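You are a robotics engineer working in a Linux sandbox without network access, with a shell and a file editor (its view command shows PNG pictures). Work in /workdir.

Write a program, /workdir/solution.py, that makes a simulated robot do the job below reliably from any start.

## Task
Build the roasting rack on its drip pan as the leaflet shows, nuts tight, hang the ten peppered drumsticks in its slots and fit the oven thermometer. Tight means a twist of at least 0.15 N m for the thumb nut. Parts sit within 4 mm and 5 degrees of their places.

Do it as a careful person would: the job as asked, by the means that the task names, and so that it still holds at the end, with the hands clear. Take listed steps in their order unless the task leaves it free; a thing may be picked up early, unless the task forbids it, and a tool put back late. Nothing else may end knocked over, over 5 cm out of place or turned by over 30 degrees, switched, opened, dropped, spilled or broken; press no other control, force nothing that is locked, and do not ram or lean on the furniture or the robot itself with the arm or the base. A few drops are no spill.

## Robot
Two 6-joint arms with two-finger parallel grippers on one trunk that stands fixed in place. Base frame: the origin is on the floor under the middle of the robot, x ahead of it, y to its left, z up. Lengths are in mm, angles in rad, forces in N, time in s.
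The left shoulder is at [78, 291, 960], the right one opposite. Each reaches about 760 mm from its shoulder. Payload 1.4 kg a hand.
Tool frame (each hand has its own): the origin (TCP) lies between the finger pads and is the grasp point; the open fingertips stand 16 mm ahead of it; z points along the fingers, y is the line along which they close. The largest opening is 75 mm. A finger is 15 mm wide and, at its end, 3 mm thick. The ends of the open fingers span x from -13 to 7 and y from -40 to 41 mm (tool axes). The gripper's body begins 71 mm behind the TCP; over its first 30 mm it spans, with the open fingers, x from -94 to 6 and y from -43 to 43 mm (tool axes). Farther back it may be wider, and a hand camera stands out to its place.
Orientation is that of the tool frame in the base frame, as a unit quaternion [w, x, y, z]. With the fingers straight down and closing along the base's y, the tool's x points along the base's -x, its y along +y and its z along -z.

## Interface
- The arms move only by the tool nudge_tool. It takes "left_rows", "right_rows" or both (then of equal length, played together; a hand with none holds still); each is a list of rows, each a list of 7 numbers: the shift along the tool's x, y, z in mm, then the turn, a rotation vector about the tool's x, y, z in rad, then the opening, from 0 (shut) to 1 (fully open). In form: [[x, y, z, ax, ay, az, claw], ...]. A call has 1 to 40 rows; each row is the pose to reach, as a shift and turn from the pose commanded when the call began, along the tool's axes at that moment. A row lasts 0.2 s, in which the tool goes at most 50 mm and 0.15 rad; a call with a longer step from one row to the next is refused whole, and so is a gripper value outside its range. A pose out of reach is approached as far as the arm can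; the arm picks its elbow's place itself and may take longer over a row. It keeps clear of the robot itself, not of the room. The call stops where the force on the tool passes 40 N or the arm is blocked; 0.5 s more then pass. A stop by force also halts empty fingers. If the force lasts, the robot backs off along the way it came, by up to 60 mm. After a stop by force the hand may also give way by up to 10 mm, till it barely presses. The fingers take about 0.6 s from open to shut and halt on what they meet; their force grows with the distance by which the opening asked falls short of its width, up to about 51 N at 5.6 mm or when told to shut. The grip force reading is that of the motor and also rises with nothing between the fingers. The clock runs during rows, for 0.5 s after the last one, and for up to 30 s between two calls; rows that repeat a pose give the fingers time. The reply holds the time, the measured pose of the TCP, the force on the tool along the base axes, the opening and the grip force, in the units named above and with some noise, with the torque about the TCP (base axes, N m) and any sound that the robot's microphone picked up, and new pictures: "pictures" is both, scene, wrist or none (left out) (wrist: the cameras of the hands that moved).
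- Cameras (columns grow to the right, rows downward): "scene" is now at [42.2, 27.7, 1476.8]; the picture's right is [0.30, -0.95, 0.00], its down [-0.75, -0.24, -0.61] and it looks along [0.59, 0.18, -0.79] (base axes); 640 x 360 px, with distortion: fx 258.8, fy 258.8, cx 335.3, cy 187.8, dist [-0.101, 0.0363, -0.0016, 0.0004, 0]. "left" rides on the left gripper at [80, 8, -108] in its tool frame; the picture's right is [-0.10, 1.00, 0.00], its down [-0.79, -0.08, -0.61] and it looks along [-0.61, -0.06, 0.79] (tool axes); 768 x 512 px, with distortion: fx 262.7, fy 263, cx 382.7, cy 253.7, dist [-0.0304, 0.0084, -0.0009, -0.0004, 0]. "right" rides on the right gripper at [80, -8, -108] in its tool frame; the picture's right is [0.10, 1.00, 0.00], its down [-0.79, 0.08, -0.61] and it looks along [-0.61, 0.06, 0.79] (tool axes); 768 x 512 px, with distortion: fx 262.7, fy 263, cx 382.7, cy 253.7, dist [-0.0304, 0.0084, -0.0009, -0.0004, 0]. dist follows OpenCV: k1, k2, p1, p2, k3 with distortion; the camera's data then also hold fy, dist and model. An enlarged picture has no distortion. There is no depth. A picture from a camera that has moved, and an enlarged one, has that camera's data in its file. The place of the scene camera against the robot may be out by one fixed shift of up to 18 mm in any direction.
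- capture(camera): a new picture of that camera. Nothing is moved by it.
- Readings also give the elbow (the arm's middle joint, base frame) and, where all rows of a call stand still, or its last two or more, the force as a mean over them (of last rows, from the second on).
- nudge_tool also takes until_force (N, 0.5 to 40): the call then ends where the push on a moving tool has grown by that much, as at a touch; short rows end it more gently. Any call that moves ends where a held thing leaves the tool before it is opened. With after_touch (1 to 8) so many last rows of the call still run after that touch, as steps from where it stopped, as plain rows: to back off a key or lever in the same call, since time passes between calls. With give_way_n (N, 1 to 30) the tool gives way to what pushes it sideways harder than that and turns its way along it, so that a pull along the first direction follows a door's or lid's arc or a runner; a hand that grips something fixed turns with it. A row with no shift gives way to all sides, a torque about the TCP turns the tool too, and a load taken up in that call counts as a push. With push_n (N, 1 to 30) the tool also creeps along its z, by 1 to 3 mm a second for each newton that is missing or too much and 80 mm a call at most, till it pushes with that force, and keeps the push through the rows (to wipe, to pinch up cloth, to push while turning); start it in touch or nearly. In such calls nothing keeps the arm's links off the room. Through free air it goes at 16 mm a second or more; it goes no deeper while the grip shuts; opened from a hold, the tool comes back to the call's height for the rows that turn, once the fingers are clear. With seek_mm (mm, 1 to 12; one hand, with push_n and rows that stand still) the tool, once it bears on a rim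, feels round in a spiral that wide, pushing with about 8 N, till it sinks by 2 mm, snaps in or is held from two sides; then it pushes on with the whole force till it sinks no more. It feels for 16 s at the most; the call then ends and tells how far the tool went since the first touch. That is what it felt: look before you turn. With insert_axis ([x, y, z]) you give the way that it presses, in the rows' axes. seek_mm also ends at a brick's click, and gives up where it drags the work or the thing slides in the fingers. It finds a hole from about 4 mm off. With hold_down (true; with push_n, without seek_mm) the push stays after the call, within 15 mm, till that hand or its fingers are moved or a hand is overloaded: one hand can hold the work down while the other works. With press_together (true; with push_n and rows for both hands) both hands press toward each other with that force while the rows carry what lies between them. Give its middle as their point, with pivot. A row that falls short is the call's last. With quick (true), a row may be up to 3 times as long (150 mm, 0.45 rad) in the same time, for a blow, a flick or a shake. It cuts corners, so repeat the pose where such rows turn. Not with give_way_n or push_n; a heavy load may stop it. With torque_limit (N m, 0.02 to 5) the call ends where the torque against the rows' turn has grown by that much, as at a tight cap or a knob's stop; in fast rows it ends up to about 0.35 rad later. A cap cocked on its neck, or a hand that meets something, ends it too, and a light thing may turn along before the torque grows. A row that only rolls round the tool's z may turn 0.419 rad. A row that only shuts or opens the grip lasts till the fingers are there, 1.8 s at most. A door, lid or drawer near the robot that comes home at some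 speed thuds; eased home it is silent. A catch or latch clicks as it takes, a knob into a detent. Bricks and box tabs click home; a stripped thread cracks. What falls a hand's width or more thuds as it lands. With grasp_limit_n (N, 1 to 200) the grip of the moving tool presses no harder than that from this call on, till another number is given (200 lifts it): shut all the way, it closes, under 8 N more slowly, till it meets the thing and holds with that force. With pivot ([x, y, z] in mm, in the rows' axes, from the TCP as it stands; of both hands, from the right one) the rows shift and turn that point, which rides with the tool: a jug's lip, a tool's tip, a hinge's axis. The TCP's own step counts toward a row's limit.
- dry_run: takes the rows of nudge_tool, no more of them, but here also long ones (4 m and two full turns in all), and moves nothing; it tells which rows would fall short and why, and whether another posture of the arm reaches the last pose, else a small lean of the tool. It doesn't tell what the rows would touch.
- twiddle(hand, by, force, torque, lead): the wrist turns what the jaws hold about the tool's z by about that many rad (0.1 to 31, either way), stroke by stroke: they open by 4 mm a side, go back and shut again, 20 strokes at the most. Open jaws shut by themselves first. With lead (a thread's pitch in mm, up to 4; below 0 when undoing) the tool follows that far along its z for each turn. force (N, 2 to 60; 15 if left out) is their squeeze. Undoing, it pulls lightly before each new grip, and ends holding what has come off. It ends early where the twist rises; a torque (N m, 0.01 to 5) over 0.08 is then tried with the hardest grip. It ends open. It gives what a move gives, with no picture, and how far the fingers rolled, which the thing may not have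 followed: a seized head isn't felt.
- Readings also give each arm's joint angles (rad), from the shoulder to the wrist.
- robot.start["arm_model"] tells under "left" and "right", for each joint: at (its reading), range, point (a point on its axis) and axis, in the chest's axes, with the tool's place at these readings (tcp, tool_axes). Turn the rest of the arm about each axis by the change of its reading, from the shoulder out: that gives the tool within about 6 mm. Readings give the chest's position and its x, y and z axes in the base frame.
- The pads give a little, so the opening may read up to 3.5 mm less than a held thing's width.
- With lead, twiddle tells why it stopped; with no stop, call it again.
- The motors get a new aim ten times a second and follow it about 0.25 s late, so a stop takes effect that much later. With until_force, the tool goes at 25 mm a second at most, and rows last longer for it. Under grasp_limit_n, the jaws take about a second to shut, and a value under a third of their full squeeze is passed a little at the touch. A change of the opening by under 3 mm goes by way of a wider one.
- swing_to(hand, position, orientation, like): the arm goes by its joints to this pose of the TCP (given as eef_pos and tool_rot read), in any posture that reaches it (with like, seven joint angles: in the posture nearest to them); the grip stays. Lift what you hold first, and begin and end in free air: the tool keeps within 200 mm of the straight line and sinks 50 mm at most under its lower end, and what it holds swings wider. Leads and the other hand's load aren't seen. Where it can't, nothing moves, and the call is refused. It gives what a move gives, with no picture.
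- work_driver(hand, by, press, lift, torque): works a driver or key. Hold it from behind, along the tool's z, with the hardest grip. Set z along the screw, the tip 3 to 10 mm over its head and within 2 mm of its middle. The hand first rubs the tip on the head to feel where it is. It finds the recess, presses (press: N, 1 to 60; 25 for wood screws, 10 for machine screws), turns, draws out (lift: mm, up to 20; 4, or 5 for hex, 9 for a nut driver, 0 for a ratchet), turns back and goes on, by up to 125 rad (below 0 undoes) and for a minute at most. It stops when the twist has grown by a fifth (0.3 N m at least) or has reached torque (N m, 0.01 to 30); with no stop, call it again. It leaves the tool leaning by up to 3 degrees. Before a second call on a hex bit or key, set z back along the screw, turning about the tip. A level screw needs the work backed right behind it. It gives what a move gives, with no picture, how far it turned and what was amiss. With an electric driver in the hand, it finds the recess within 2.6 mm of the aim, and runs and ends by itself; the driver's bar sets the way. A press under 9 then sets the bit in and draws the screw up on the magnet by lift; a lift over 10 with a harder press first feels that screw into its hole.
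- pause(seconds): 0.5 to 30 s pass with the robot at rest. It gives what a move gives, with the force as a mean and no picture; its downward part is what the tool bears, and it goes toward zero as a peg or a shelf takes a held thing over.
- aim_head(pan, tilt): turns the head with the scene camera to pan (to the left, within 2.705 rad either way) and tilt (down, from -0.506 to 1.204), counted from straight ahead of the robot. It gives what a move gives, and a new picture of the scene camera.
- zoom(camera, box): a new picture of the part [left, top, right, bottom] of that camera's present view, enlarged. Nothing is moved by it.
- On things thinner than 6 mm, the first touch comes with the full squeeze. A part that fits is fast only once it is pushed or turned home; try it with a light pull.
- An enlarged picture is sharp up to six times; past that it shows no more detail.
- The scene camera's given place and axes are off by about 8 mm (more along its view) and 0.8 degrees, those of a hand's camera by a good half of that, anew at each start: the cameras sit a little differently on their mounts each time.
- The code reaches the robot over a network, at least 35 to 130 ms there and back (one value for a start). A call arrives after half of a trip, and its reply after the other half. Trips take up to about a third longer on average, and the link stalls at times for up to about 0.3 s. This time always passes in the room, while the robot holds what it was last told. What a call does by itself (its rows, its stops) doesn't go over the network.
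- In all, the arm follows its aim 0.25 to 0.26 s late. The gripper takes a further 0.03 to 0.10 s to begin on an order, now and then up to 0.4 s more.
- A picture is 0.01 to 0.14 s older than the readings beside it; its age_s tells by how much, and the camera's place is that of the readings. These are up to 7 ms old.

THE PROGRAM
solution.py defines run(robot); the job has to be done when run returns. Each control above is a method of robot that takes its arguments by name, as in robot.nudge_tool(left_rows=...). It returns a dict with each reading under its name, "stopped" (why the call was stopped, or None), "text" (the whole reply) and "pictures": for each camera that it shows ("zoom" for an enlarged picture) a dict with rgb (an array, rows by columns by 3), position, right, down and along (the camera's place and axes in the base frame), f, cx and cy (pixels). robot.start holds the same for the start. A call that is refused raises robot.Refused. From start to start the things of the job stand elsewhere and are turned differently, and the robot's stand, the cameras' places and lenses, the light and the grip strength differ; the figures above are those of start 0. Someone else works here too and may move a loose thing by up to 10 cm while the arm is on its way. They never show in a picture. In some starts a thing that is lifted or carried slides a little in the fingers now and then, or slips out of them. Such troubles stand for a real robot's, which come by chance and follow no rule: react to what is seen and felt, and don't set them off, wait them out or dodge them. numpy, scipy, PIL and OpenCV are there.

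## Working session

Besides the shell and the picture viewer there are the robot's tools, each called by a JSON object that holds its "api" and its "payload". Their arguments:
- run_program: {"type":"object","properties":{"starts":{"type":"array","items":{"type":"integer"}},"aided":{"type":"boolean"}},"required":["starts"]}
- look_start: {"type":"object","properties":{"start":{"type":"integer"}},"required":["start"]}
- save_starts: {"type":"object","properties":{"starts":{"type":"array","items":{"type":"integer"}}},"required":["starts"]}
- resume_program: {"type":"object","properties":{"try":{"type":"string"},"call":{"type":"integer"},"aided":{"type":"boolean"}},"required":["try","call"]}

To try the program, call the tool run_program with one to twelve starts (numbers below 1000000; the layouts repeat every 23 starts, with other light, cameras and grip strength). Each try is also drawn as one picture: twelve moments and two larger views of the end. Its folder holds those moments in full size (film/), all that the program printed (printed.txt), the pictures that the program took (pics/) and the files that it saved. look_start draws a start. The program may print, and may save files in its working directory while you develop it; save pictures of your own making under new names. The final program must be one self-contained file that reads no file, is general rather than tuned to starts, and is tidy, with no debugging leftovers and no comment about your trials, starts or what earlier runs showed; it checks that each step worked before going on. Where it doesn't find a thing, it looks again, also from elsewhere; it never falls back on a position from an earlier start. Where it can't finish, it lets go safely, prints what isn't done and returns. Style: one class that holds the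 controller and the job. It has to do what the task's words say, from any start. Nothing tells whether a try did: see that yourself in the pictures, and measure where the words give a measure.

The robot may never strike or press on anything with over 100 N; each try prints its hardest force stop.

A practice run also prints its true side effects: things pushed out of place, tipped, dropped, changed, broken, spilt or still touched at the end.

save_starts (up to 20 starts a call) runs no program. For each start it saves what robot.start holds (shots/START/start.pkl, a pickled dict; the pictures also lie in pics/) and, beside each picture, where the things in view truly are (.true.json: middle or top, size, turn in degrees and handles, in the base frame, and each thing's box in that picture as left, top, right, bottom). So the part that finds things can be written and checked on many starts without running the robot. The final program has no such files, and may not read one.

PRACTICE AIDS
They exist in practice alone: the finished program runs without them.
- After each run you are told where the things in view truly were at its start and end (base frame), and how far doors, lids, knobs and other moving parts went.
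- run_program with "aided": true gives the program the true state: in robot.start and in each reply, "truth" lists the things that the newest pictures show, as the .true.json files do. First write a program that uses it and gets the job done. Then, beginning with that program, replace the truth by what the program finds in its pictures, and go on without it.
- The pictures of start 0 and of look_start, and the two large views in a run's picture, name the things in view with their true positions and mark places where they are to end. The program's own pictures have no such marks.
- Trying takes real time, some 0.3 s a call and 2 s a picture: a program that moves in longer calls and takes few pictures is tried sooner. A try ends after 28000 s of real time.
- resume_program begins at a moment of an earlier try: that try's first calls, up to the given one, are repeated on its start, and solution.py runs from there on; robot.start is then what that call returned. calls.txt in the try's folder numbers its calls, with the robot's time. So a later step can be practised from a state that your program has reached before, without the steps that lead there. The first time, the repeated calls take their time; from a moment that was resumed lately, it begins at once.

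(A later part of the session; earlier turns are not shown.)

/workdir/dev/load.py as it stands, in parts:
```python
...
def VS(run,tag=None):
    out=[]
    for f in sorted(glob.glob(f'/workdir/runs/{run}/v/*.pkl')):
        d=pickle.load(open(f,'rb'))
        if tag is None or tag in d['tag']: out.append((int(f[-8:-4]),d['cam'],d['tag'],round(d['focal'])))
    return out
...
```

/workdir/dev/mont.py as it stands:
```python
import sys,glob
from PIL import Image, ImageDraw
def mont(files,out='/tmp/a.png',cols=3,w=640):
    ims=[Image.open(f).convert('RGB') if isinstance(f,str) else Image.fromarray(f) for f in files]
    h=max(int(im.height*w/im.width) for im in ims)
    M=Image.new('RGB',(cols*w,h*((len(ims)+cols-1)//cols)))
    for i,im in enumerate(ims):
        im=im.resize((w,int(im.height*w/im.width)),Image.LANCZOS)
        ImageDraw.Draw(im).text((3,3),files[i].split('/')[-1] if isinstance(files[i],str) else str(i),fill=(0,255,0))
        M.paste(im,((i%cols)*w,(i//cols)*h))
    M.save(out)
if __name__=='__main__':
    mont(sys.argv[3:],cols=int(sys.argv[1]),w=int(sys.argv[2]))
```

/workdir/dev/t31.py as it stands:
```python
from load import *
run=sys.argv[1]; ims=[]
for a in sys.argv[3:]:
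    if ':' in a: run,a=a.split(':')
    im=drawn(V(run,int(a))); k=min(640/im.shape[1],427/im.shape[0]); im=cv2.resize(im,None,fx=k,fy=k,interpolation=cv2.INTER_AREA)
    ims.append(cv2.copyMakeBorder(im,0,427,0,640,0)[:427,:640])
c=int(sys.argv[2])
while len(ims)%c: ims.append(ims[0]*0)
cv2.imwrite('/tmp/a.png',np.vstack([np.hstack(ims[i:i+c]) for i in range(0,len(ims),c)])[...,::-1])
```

```bash
cd /workdir/runs; for s in 23 35 24 40; do echo "== $s $(sed -n 2p 017_start$s/log.txt)"; awk '/CHECKPOINT plate/{f=1} /PHASE/{f=0} f' 017_start$s/log.txt | grep "STEP\|crank\|stroke\|fitted" | head -26 | cut -c1-175 | sed 's/ lag-\?[0-9]* a[0-9.]* w[0-9.]*//g; s/ | / /g; s/TRUE.*//'; done
```

```text
== 23 [0 0s] crank 7.5 8
[208 407s] STEP nut (np.float64(-143.0), np.float64(-45.0), 907.0)
[242 460s]   fitted nut left 53 0.75 [-143.1  -43.1  913.9] off [-0.4  1.4  0.6] [-0. -0.  0.] 
[242 460s]   strokes left lean 0 from 52 span 186
[250 473s]     crank 1 [-132.   -46.3  928.7] F [-0. -0.  6.]
[251 479s]     crank 25 [-133.6  -45.4  929. ] F [-6.  5.  1.]
[252 485s]     crank 25 [-134.4  -44.9  929. ] F [-5.  5.  1.]
[253 490s]     crank 25 [-134.1  -45.4  928.9] F [-6.  6. -0.]
[254 494s]     crank 13 [-132.6  -45.8  928.9] F [-4.  4.  3.]
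[255 497s]     crank 13 [-133.5  -45.1  928.8] F [-3.  3.  3.]
[272 528s]   stroke idle T5 T3 T4 T10 T9 T5 T8 T8
[287 557s]   stroke False T10 T11 T5 T9 T4 T8 T9 
[302 587s]   stroke False T11 T12 T10 T7 T10 T9 T7 
[316 613s]   stroke False T10 T9 T6 T11 T9 T10 T15 
[330 640s]   stroke False T13 T10 T4 T10 T9 T12 T7 
[344 667s]   stroke False T14 T9 T9 T11 T11 T7 T8 |
[359 697s]   stroke False T7 T10 T6 T13 T12 T12 T10
[373 723s]   stroke False T9 T11 T11 T7 T8 T8 T11 |
[387 750s]   stroke False T8 T10 T12 T9 T14 T12 T9 
[401 776s]   stroke False T7 T7 T7 T8 T8 T8 T11 T
[416 806s]   stroke False T8 T8 T15 T10 T8 T9 T8 
[430 832s]   stroke False T12 T12 T8 T14 T8 T8 T10 
[444 859s]   stroke True T12 T13 T7 T11 T9 T10 T13 
[449 866s]   fitted nut scene 48 0.72 [-143.3  -45.5  906. ] off [-0.6 -1.  -1. ] [ 0. -0.  0.] 
[449 866s] STEP nut (np.float64(143.0), np.float64(45.0), 907.0)
[504 964s]   fitted nut left 55 0.76 [141.9  45.2 912.8] off [-1.5  1.5 -0.5] [-0.  -0.1  0. ] 
[504 964s]   strokes left lean 40 from 43 span 114
== 35 [0 0s] crank 7.5 4
[196 355s] STEP nut (np.float64(-143.0), np.float64(-45.0), 907.0)
[228 397s]   fitted nut right 55 0.83 [-144.2  -46.   913.8] off [ 0.2 -1.1  0.5] [ 0. -0. -0.] 
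[228 397s]   strokes right lean 0 from 125 span 186
[235 407s]     crank 1 [-134.8  -45.   930.9] F [2. 2. 5.]
[236 412s]     crank 25 [-138.9  -44.6  930.1] F [3. 4. 2.]
[237 418s]     crank 25 [-138.7  -45.7  930.1] F [3. 3. 4.]
[238 423s]     crank 25 [-138.9  -45.4  930.1] F [3. 4. 4.]
[239 427s]     crank 13 [-139.5  -45.   930.1] F [2. 2. 3.]
[240 430s]     crank 13 [-138.6  -45.8  930.1] F [4. 5. 3.]
[258 462s]   stroke idle T4 T9 T0 T9 T5 T3 T2 T
[273 490s]   stroke False T0 T7 T4 T9 T5 T3 T5 T8
[287 515s]   stroke False T7 T9 T12 T9 T8 T7 T6 T
[301 540s]   stroke False T11 T13 T11 T11 T8 T12 T10
[316 568s]   stroke False T5 T5 T2 T7 T10 T8 T4 T
[331 596s]   stroke False T9 T7 T8 T7 T7 T11 T5 T
[346 624s]   stroke False T8 T8 T7 T9 T9 T8 T6 T8
[361 652s]   stroke False T5 T8 T3 T7 T9 T7 T8 T4
[375 677s]   stroke False T10 T6 T6 T6 T11 T11 T7 |
[390 705s]   stroke False T9 T10 T12 T8 T8 T5 T12 |
[405 732s]   stroke False T10 T9 T10 T6 T6 T8 T10 |
[419 758s]   stroke False T8 T6 T13 T8 T8 T2 T7 T
[434 786s]   stroke False T10 T9 T10 T8 T6 T3 T5 
[440 796s]   stroke True T21 T41
[446 806s]   fitted nut scene 50 0.75 [-144.6  -45.9  906.9] off [-0.2 -0.9 -0.1] [ 0. -0.  0.] 
[446 806s] STEP nut (np.float64(143.0), np.float64(45.0), 907.0)
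== 24 [0 0s] crank 8.5 6
[197 380s] STEP nut (np.float64(143.0), np.float64(45.0), 907.0)
[247 476s]   fitted nut left 54 0.71 [141.7  46.7 914.3] off [-0.1  0.1  1. ] [-0. -0.  0.] 
[247 476s]   strokes left lean 40 from 24 span 96
[255 489s]     crank 1 [152.9  44.9 930.6] F [10. -4.  5.]
[256 495s]     crank 25 [149.4  46.3 929.6] F [-3.  1.  2.]
[257 500s]     crank 25 [149.5  46.6 929.2] F [-10.   6.  -2.]
[258 506s]     crank 25 [150.5  46.8 928.9] F [-15.   8.  -3.]
[259 509s]     crank 13 [151.6  46.1 929.1] F [-10.   5.  -0.]
[260 512s]     crank 13 [151.3  47.  929.1] F [-9.  6. -2.]
[272 533s]   stroke idle T8 T8 T11 T13 T2
[282 553s]   stroke False T15 T14 T12 T9 T14
[292 573s]   stroke False T9 T12 T8 T15 T12
[302 592s]   stroke False T12 T15 T13 T12 T6
[311 609s]   stroke False T10 T5 T15 T11 T16
[321 628s]   stroke False T9 T14 T14 T7 T17
[331 648s]   stroke False T3 T7 T12 T11 T9
[340 665s]   stroke False T12 T14 T8 T18 T12
[350 684s]   stroke False T14 T14 T13 T13 T14
[359 701s]   stroke False T12 T15 T12 T11 T16
[368 718s]   stroke False T10 T8 T12 T10 T9
[377 735s]   stroke False T12 T17 T15 T16 T17
[387 754s]   stroke False T18 T12 T6 T12 T8
[397 774s]   stroke False T8 T10 T9 T10 T5
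[407 794s]   stroke False T14 T14 T11 T12 T11
[416 810s]   stroke False T16 T14 T14 T11 T13
[426 830s]   stroke False T12 T9 T12 T2 T10
== 40 [0 0s] crank 6 12
[210 392s] STEP nut (np.float64(143.0), np.float64(45.0), 907.0)
[254 503s]   fitted nut left 58 0.72 [139.3  46.3 914.8] off [-3.3  0.4  1.5] [-0.3  0.8 -0.4] 
[254 503s]   strokes left lean 50 from 5 span 65
[261 512s]     crank 1 [150.3  43.2 928.4] F [-8.  5.  1.]
[262 518s]     crank 25 [155.4  41.4 925. ] F [-2.  2.  4.]
[263 523s]     crank 25 [156.7  41.7 922.8] F [-15.   6.   2.]
[264 529s]     crank 25 [157.1  41.7 922.2] F [-9.  4.  3.]
[275 547s]   stroke idle T8 T10 T7
[283 563s]   stroke False T11 T14 T12
[291 578s]   stroke False T13 T13 T9
[299 593s]   stroke False T9 T14 T5
[307 609s]   stroke False T8 T14 T15
[315 625s]   stroke False T13 T13 T12
[323 641s]   stroke False T12 T8 T8
[330 654s]   stroke False T10 T10 T17
[338 670s]   stroke False T11 T20 T11
[346 685s]   stroke False T8 T15 T16
[353 697s]   stroke False T17 T11 T9
[361 713s]   stroke False T20 T12 T12
[368 725s]   stroke False T19 T20 T4
[375 738s]   stroke False T8 T14 T20
[383 754s]   stroke False T15 T10 T17
[391 770s]   stroke False T14 T7 T18
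[398 783s]   stroke False T13 T13 T7
[405 796s]   stroke False T12 T15 T18
[412 808s]   stroke False T10 T14 T13
```

```bash
cd /workdir/runs; for s in 23 24 28 30 33 35 39 40; do echo "== $s"; awk '/STEP/{st=$4} /strokes/{print; n=0} /  stroke /{n++} /stroke True/{print n, $0} /PAN/{if($0!~/\[0\. 0\.\]/)print st, $0} /fitted nut scene/{print}' 017_start$s/log.txt | cut -c1-200 | sed 's/TRUE.*//; s/ w[0-9.]*//g'; done; grep -h -m3 "stroke False" 017_start40/log.txt 017_start39/log.txt 017_start33/log.txt| cut -c1-150
```

```text
== 23
[242 460s]   strokes left lean 0 from 52 span 186
13 [444 859s]   stroke True T12 lag1 a0.9 | T13 lag0 a1.5 | T7 lag1 a0.8 | T11 lag1 a0.9 | T9 lag1 a1.0 | T10 lag1 a0.6 | T13 lag1 a1.1 | T24 lag2 a0.6 
[449 866s]   fitted nut scene 48 0.72 [-143.3  -45.5  906. ] off [-0.6 -1.  -1. ] [ 0. -0.  0.] 
[504 964s]   strokes left lean 40 from 43 span 114
[817 1601s]   fitted nut scene 64 0.97 [144.8  44.  910.7] off [1.5 0.4 3.7] [ 0. -0. -0.] 
[820 1602s]   fitted nut scene 48 0.72 [-143.1  -46.1  906. ] off [-0.4 -1.7 -1. ] [ 0. -0.  0.] 
== 24
[247 476s]   strokes left lean 40 from 24 span 96
25 [499 970s]   stroke True T48 lag1 a0.5
[504 978s]   fitted nut scene 69 0.96 [142.   44.3 907.1] off [ 0.3 -2.3  0.1] [ 0. -0. -0.] 
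thermometer [794 1641s] PAN [ 0.4 -2.6] -0.31
thermometer [797 1643s] PAN [ 0.9 -4.2] -0.64
[798 1643s]   fitted nut scene 59 0.95 [143.6  37.2 907.9] off [ 0.5 -3.6  0.9] [-0. -0. -0.] 
== 28
[333 626s]   strokes left lean 50 from 5 span 66
[831 1629s]   fitted nut scene 65 1.00 [143.5  44.7 907.5] off [0.1 0.2 0.5] [ 0. -0.  0.] 
== 30
[369 725s]   strokes left lean 40 from 54 span 138
drumstick [652 1284s] PAN [ 1.9 -3.5] -0.77
drumstick [656 1288s] PAN [ 2.3 -4.7] -1.25
[787 1529s]   fitted nut scene 61 0.94 [147.5  35.7 906.9] off [ 0.1 -1.3 -0.1] [ 0. -0. -0.] 
== 33
[252 449s]   strokes right lean 0 from 132 span 186
13 [454 833s]   stroke True T6 lag1 a1.8 | T8 lag1 a2.0 | T8 lag1 a1.9 | T8 lag0 a2.0 | T4 lag0 a1.9 | T12 lag0 a0.8 | T8 lag1 a1.9 | T13 lag1 a2.3 | T2
[460 844s]   fitted nut scene 48 0.72 [-143.4  -46.1  906.6] off [-0.4 -0.7 -0.4] [ 0. -0.  0.] 
[519 946s]   fitted nut scene 39 0.53 [148.9  54.2 919.9] off [6.  8.6 6.6] [ 0.4 -0.1 -1.2] 
[850 1588s]   fitted nut scene 49 0.73 [-143.6  -45.3  906.2] off [-0.5  0.1 -0.8] [ 0. -0.  0.] 
== 35
[228 397s]   strokes right lean 0 from 125 span 186
14 [440 796s]   stroke True T21 lag1 a0.7 | T41 lag3 a0.3
[446 806s]   fitted nut scene 50 0.75 [-144.6  -45.9  906.9] off [-0.2 -0.9 -0.1] [ 0. -0.  0.] 
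[810 1495s]   fitted nut scene 49 0.73 [-144.6  -45.2  906.7] off [-0.2 -0.2 -0.3] [ 0. -0.  0.] 
== 39
[227 392s]   strokes right lean 0 from 131 span 186
15 [428 764s]   stroke True T7 lag0 a0.0 | T9 lag0 a0.9 | T11 lag0 a2.3 | T11 lag0 a3.3 | T13 lag1 a4.6 | T28 lag1 a5.7
[434 774s]   fitted nut scene 51 0.76 [-144.2  -45.2  905.8] off [-0.9 -0.  -1.2] [ 0. -0.  0.] 
[502 917s]   strokes left lean 50 from 1 span 54
[752 1416s]   fitted nut scene 70 0.97 [142.7  44.  912.5] off [-0.3 -1.  -0.8] [ 0. -0.  0.] 
[755 1417s]   fitted nut scene 51 0.76 [-143.5  -45.6  906.7] off [-0.3 -0.4 -0.3] [ 0. -0.  0.] 
== 40
[254 503s]   strokes left lean 50 from 5 span 65
drumstick [731 1409s] PAN [ 0.1 -3.4] 1.00
drumstick [735 1414s] PAN [ 0.1 -8.6] 1.19
[810 1574s]   fitted nut scene 60 0.95 [141.9  37.4 906.7] off [ 0.1 -2.7 -0.3] [ 0. -0. -0.] 
[283 563s]   stroke False T11 lag0 a0.6 w22.9 | T14 lag0 a0.7 w22.9 | T12 lag0 a0.2 w22.9
[291 578s]   stroke False T13 lag0 a1.1 w22.0 | T13 lag-0 a0.2 w21.7 | T9 lag1 a0.4 w21.7
[299 593s]   stroke False T9 lag-0 a0.2 w22.9 | T14 lag0 a0.6 w22.9 | T5 lag0 a1.0 w22.9
[265 470s]   stroke False T10 lag1 a1.0 w23.0 | T8 lag0 a2.1 w23.0 | T6 lag0 a2.6 w23.0 | T9 lag0 a3.7 w22.8 | T7 lag0 a5.4 w22.8
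[279 494s]   stroke False T11 lag0 a0.8 w22.6 | T8 lag0 a2.0 w22.6 | T13 lag0 a2.9 w22.6 | T6 lag0 a2.6 w22.6 | T9 lag0 a4.7 w22.6 | T11 lag0 a4.3 w22
[290 515s]   stroke False T10 lag0 a0.7 w21.6 | T6 lag0 a1.5 w21.6 | T4 lag1 a2.3 w21.6 | T5 lag0 a2.6 w21.6 | T3 lag0 a3.8 w21.6 | T9 lag0 a4.4 w21.6
[297 544s]   stroke False T12 lag0 a1.8 w22.8 | T10 lag1 a2.3 w22.8 | T10 lag0 a2.1 w22.8 | T7 lag0 a2.2 w22.8 | T10 lag0 a1.1 w22.8 | T12 lag1 a1.2 w
[312 573s]   stroke False T8 lag0 a2.2 w21.6 | T8 lag0 a2.2 w21.6 | T9 lag0 a3.1 w21.6 | T13 lag0 a3.4 w21.6 | T11 lag0 a3.5 w21.6 | T10 lag0 a3.6 w21
[327 601s]   stroke False T6 lag0 a1.3 w21.6 | T9 lag1 a1.9 w21.6 | T7 lag0 a1.5 w21.6 | T9 lag0 a3.1 w21.6 | T6 lag1 a2.6 w21.6 | T5 lag0 a2.1 w21.6 
```

```bash
cd /workdir/runs; for s in 39 23 28; do echo "== $s"; awk '/PHASE TIME UP nuts/{f=1} /PHASE TIME UP hung/{f=0} f' 017_start$s/log.txt | grep "PICK\|fitted\|RECOVER\|hold\|settle" | head -$([ $s = 39 ] && echo 27 || echo 25) | sed 's/drumstick //g; s/<run_path>.Trouble: //; s/\[[0-9]* [0-9]*s\]/&/; s/np.float64//g; s/  */ /g; s/\[.insist.*//; s/ 0\.0\]/]/g' | cut -c1-165; done
```

```text
== 39
[516 956s] PICK left [-144.1 230.1 768.1] t93 y-86 at 8.0 d8 h-86 l27 r0 -> [108. 44. 907.] t0 h-37 l40 r0
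[527 978s] hold 40 0.27 [0.4 0.1 6.8] [ 0.2 -4.9 1.1] w 26.8 tilt 5.0
[532 991s] settle 3 [-1.4 -1.5 -2.3]
[537 995s] fitted left 56 0.54 [105.5 43. 907. ] off [-2.5 -1.5 -0. ] [ 0.5 -0.6 -4.6] TRUE [([105.0, 43.0, 858.0], -38.0, 0)]
[541 1003s] fitted scene 50 0.96 [103.5 42.5 906.9] off [-4.5 -2. -0.1] [ 0.2 -0.6 5.2] TRUE [([105.0, 43.0, 858.0], -38.0, 0)]
[541 1003s] RECOVER a sits 2.9 mm off its place 
[541 1003s] PICK left [106.4 43.6 827. ] t1 y-143 at 8.0 d10 h-30 l40 r0 -> [108. 44. 907.] t0 h-37 l40 r0
[547 1017s] settle 2 [-0.4 -0.3 -0.2]
[551 1025s] settle 2 [ 0.2 -0.4 -1.8]
[556 1029s] fitted left 51 0.55 [108.4 45.6 907. ] off [ 0.4 1.1 -0. ] [-0.2 -0.3 -6.6] TRUE [([108.0, 45.0, 858.0], -38.0, 0)]
[556 1029s] PICK left [-65.6 230.2 768.2] t93 y-93 at 8.0 d8 h-93 l27 r0 -> [ 54. 44. 907.] t0 h-75 l40 r0
[563 1044s] settle 2 [ 0.5 -0.2 -0. ]
[568 1052s] hold 44 0.30 [-0.2 -0.2 2.4] [-0.2 -2.2 0.5] w 26.0 tilt 2.4
[573 1065s] settle 3 [ 1.3 -0.1 1.5]
[578 1068s] fitted left 68 0.54 [ 55.7 45.1 907. ] off [1.7 0.6 0. ] [ 0.6 -0.3 -8.4] TRUE [([55.0, 45.0, 858.0], -74.0, 0)]
[578 1068s] PICK left [ -3.7 230.4 768. ] t93 y-88 at 8.0 d8 h-88 l27 r0 -> [ 0. 44. 907.] t0 h-82 l29 r0
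[584 1080s] settle 2 [-0.1 0.5 -1.3]
[589 1088s] hold 54 0.37 [ 1.9 -0.2 -0.3] [-0.6 -0.2 0.9] w 26.8 tilt 0.8
[594 1101s] settle 3 [0.3 0.3 2. ]
[599 1105s] fitted left 65 0.55 [ 0.6 43.2 907.1] off [ 0.6 -1.3 0.1] [ 0.3 -0.5 -8.9] TRUE [([0.0, 43.0, 858.0], -81.0, 0)]
[599 1105s] PICK left [ 73.2 230.3 768.1] t93 y-94 at 8.0 d8 h-94 l27 r0 -> [-54. 44. 907.] t0 h-90 l29 r0
[606 1119s] settle 3 [-0.5 -2.1 -0.8]
[612 1129s] hold 54 0.38 [ 0.8 -0.3 -0.1] [-0.4 10.4 0.8] w 26.0 tilt 10.5
[620 1142s] fitted left 65 0.53 [-53.5 48.1 906.7] off [ 0.5 3.6 -0.3] [-0.7 -1. -2.9] TRUE [([-53.0, 48.0, 858.0], -91.0, 0)]
[624 1150s] fitted scene 25 0.68 [-54.3 47.6 907. ] off [-0.3 3.1 0. ] [-0.3 -0.2 -0.2] TRUE [([-53.0, 48.0, 858.0], -91.0, 0)]
[624 1150s] RECOVER a sits 3.1 mm off its place 
[624 1150s] PICK left [-54.1 47.2 827. ] t0 y122 at 8.0 d11 h-90 l29 r0 -> [-54. 44. 907.] t0 h-90 l29 r0
== 23
[521 1012s] PICK left [ -4.1 228.5 768.2] t92 y-88 at 8.0 d8 h-88 l27 r0 -> [108. 44. 907.] t0 h-45 l29 r0
[528 1029s] settle 2 [ 1.3 -0.2 0.6]
[533 1038s] hold 54 0.38 [ 0.6 -0. -0.7] [-0.1 -0.7 0.1] w 26.7 tilt 0.8
[537 1048s] settle 2 [-0.1 0.3 -0. ]
[542 1053s] fitted left 61 0.62 [106.5 45.8 907.1] off [-1.5 1.3 0.1] [ 0.2 -0.4 -9.1] TRUE [([107.0, 44.0, 858.0], -44.0, 0)]
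[542 1053s] PICK left [-143.9 228.4 768.2] t92 y-86 at 8.0 d8 h-86 l27 r0 -> [ 54. 44. 907.] t0 h-82 l29 r0
[549 1068s] settle 2 [ 0.1 -0. 1. ]
[554 1078s] hold 68 0.47 [ 0.4 -0.6 0.2] [-0.3 9.3 0.8] w 26.1 tilt 9.4
[559 1092s] settle 3 [ 0.5 -0.3 -0.6]
[564 1096s] fitted left 66 0.52 [ 54.8 49. 906.8] off [ 0.8 4.5 -0.2] [-0.6 -0.8 0.6] TRUE [([55.0, 48.0, 858.0], -81.0, 0)]
[568 1104s] fitted scene 35 0.80 [ 53.7 47.6 907. ] off [-0.3 3.1 0. ] [-0.3 -0.2 3. ] TRUE [([55.0, 48.0, 858.0], -81.0, 0)]
[568 1104s] RECOVER a sits 3.1 mm off its place 
[568 1104s] PICK left [ 54. 47.1 827. ] t0 y128 at 8.0 d11 h-75 l29 r0 -> [ 54. 44. 907.] t0 h-82 l29 r0
[581 1126s] fitted left 61 0.52 [ 54. 45.2 907.2] off [-0. 0.7 0.2] [ 0.2 -0.1 -10.6] TRUE [([54.0, 44.0, 858.0], -82.0, 0)]
[581 1126s] PICK left [ 72.8 228.2 768.2] t92 y-95 at 8.0 d8 h-94 l27 r0 -> [ 0. 44. 907.] t0 h-90 l29 r0
[592 1148s] hold 46 0.33 [ 1.9 -0.7 -0. ] [ 1.8 21.3 4. ] w 25.8 tilt 21.4
[596 1160s] settle 2 [-0.4 0.3 0.2]
[601 1164s] fitted left 78 0.72 [ 0.1 48.4 905.6] off [ 0.1 3.9 -1.4] [-3.6 -0.6 -9. ] TRUE [([1.0, 50.0, 858.0], -90.0, 0)]
[605 1173s] fitted scene 25 0.68 [ -0.5 49.4 907. ] off [-0.5 4.9 0. ] [-0.5 -0.2 6.1] TRUE [([1.0, 50.0, 858.0], -90.0, 0)]
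[605 1173s] RECOVER a sits 4.2 mm off its place 
[605 1173s] PICK left [ 0.5 43.4 825.8] t4 y95 at 8.0 d11 h-90 l29 r0 -> [ 0. 44. 907.] t0 h-90 l29 r0
[609 1183s] RECOVER a is no longer where it was 
[622 1194s] PICK left [-65.4 228.4 768.2] t92 y-94 at 8.0 d8 h-93 l27 r0 -> [ 0. 44. 907.] t0 h-90 l29 r0
[629 1222s] settle 3 [0.1 0.2 0. ]
[634 1231s] hold 20 0.14 [-1.1 0. -6. ] [-0. -9.5 1.3] w 26.7 tilt 9.6
== 28
[559 1058s] PICK left [-144. 229.6 768.2] t93 y-87 at 8.0 d8 h-86 l27 r0 -> [108. 44. 907.] t0 h-14 l29 r0
[566 1074s] settle 2 [ 0.9 0.4 -0.3]
[571 1084s] hold 59 0.41 [0.7 0.1 1.7] [-0.5 5. 0.8] w 26.0 tilt 5.3
[576 1097s] settle 3 [-0.3 0.2 1.6]
[581 1102s] fitted left 45 0.58 [105.8 46.4 907. ] off [-2.2 1.9 -0. ] [ 0.3 -0.3 -5.2] TRUE [([105.0, 46.0, 858.0], -15.0, 0)]
[585 1109s] fitted scene 46 0.87 [103.9 44.9 906.9] off [-4.1 0.4 -0.1] [-0. -0.6 -0.7] TRUE [([105.0, 46.0, 858.0], -15.0, 0)]
[585 1109s] RECOVER a sits 2.9 mm off its place 
[585 1109s] PICK left [106.3 46.8 827. ] t0 y-146 at 8.0 d11 h-14 l29 r0 -> [108. 44. 907.] t0 h-14 l29 r0
[592 1125s] settle 3 [ 0.2 -1.1 -1. ]
[600 1136s] fitted left 44 0.59 [108.1 45. 907. ] off [0.1 0.5 0. ] [ 0.4 -0.1 -7.1] TRUE [([107.0, 44.0, 858.0], -14.0, 0)]
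[600 1136s] PICK left [ -3.8 229.7 768.1] t93 y-88 at 8.0 d8 h-88 l27 r0 -> [ 54. 44. 907.] t0 h-59 l29 r0
[607 1152s] settle 2 [ 0.5 0.8 -1.1]
[612 1161s] hold 31 0.22 [-1.7 -0.2 1.9] [ 0.2 -13.9 1. ] w 26.0 tilt 13.9
[617 1175s] settle 3 [-0.3 0.8 1.9]
[623 1180s] fitted left 78 0.69 [ 56.7 42.4 907.9] off [ 2.7 -2.1 0.9] [ 1.2 0.5 -15.1] TRUE [([53.0, 44.0, 858.0], -59.0, 0)]
[627 1189s] fitted scene 36 0.80 [ 51.4 43.1 907. ] off [-2.6 -1.4 -0. ] [ 0.2 -0.4 -8.6] TRUE [([53.0, 44.0, 858.0], -59.0, 0)]
[627 1189s] RECOVER a sits 2.9 mm off its place 
[627 1189s] PICK left [ 52. 43.4 827. ] t0 y-155 at 8.0 d11 h-59 l29 r0 -> [ 54. 44. 907.] t0 h-59 l29 r0
[633 1203s] settle 2 [ 0.4 -0.4 -0.2]
[637 1211s] settle 2 [-0.3 0.4 0.4]
[642 1215s] fitted left 69 0.58 [ 53.6 44.1 907. ] off [-0.4 -0.4 0. ] [ 0.4 -0.6 -10. ] TRUE [([53.0, 43.0, 858.0], -58.0, 0)]
[642 1215s] PICK left [-65.5 229.6 768.2] t93 y-93 at 8.0 d8 h-93 l27 r0 -> [ 0. 44. 907.] t0 h-75 l29 r0
[652 1233s] hold 38 0.26 [-1.9 -0.6 2. ] [ 0.8 -9.2 2.1] w 26.5 tilt 9.1
[660 1246s] fitted left 66 0.63 [ 0.5 46.7 907.1] off [0.5 2.2 0.1] [-0.2 -1. -7.9] TRUE [([0.0, 45.0, 858.0], -75.0, 0)]
[660 1246s] PICK left [ 73.2 229.5 768.1] t92 y-94 at 8.0 d8 h84 l-17 r-14 -> [-54. 44. 907.] t0 h-90 l29 r0
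```

```bash
cd /workdir/dev; sed -n '/^\[581 1126s\] PICK/,/^\[609/p' ../runs/017_start23/log.txt | cut -c1-140 | grep -v "fitted"; python - <<'EOF'
from load import *
print([x[0] for x in VS('017_start23') if 585<x[0]<612],[x[0] for x in VS('017_start39') if 520<x[0]<545])
EOF
python t31.py 017_start23 3 592 601 608 017_start39:527 537 541
```

```text
[581 1126s] PICK left drumstick [ 72.8 228.2 768.2] t92 y-95 at 8.0 d8 h-94 l27 r0 -> [  0.  44. 907.] t0 h-90 l29 r0
[584 1132s]   site 257 0.75 [-0.8 -0.1] 0.22
[584 1132s]   look left 85 0.52 [ 0.  -0.9  0.9] [-0.1  0.1  0.2]
[585 1132s]   close True [ 74.8 229.6 768.1] t94 y-95
[589 1145s]   picked True left [ 71.6 223.4 929.8] F [ 1.  0. -4.] w 25.8
[591 1148s]   look left 180 0.67 [-0.   0.5 -0. ] [0.1 0.  0.1]
[592 1148s]   hold 46 0.33 [ 1.9 -0.7 -0. ] [ 1.8 21.3  4. ] w 25.8 tilt 21.4
[596 1160s]   settle 2 [-0.4  0.3  0.2]
[600 1164s]   look left 169 0.64 [-0.1  0.1  0.6] [-0.  -0.1 -0. ]
[605 1173s] RECOVER <run_path>.Trouble: a drumstick sits 4.2 mm off its place ['insist', 'fit', 'fit', 'hang_drumstick', 'confirm']
[605 1173s] STEP drumstick (np.float64(0.0), 44.5, 907.0)
[605 1173s] PICK left drumstick [  0.5  43.4 825.8] t4 y95 at 8.0 d11 h-90 l29 r0 -> [  0.  44. 907.] t0 h-90 l29 r0
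[607 1180s]   look left 152 0.63 [-0.1  0.2  0.3] [0.  0.  0.1]
[609 1183s]   site 270 0.76 [ 0.7 -0.1] 0.10
[591, 592, 600, 601, 604, 605, 607, 608] [526, 527, 536, 537, 540, 541, 543, 544]
```

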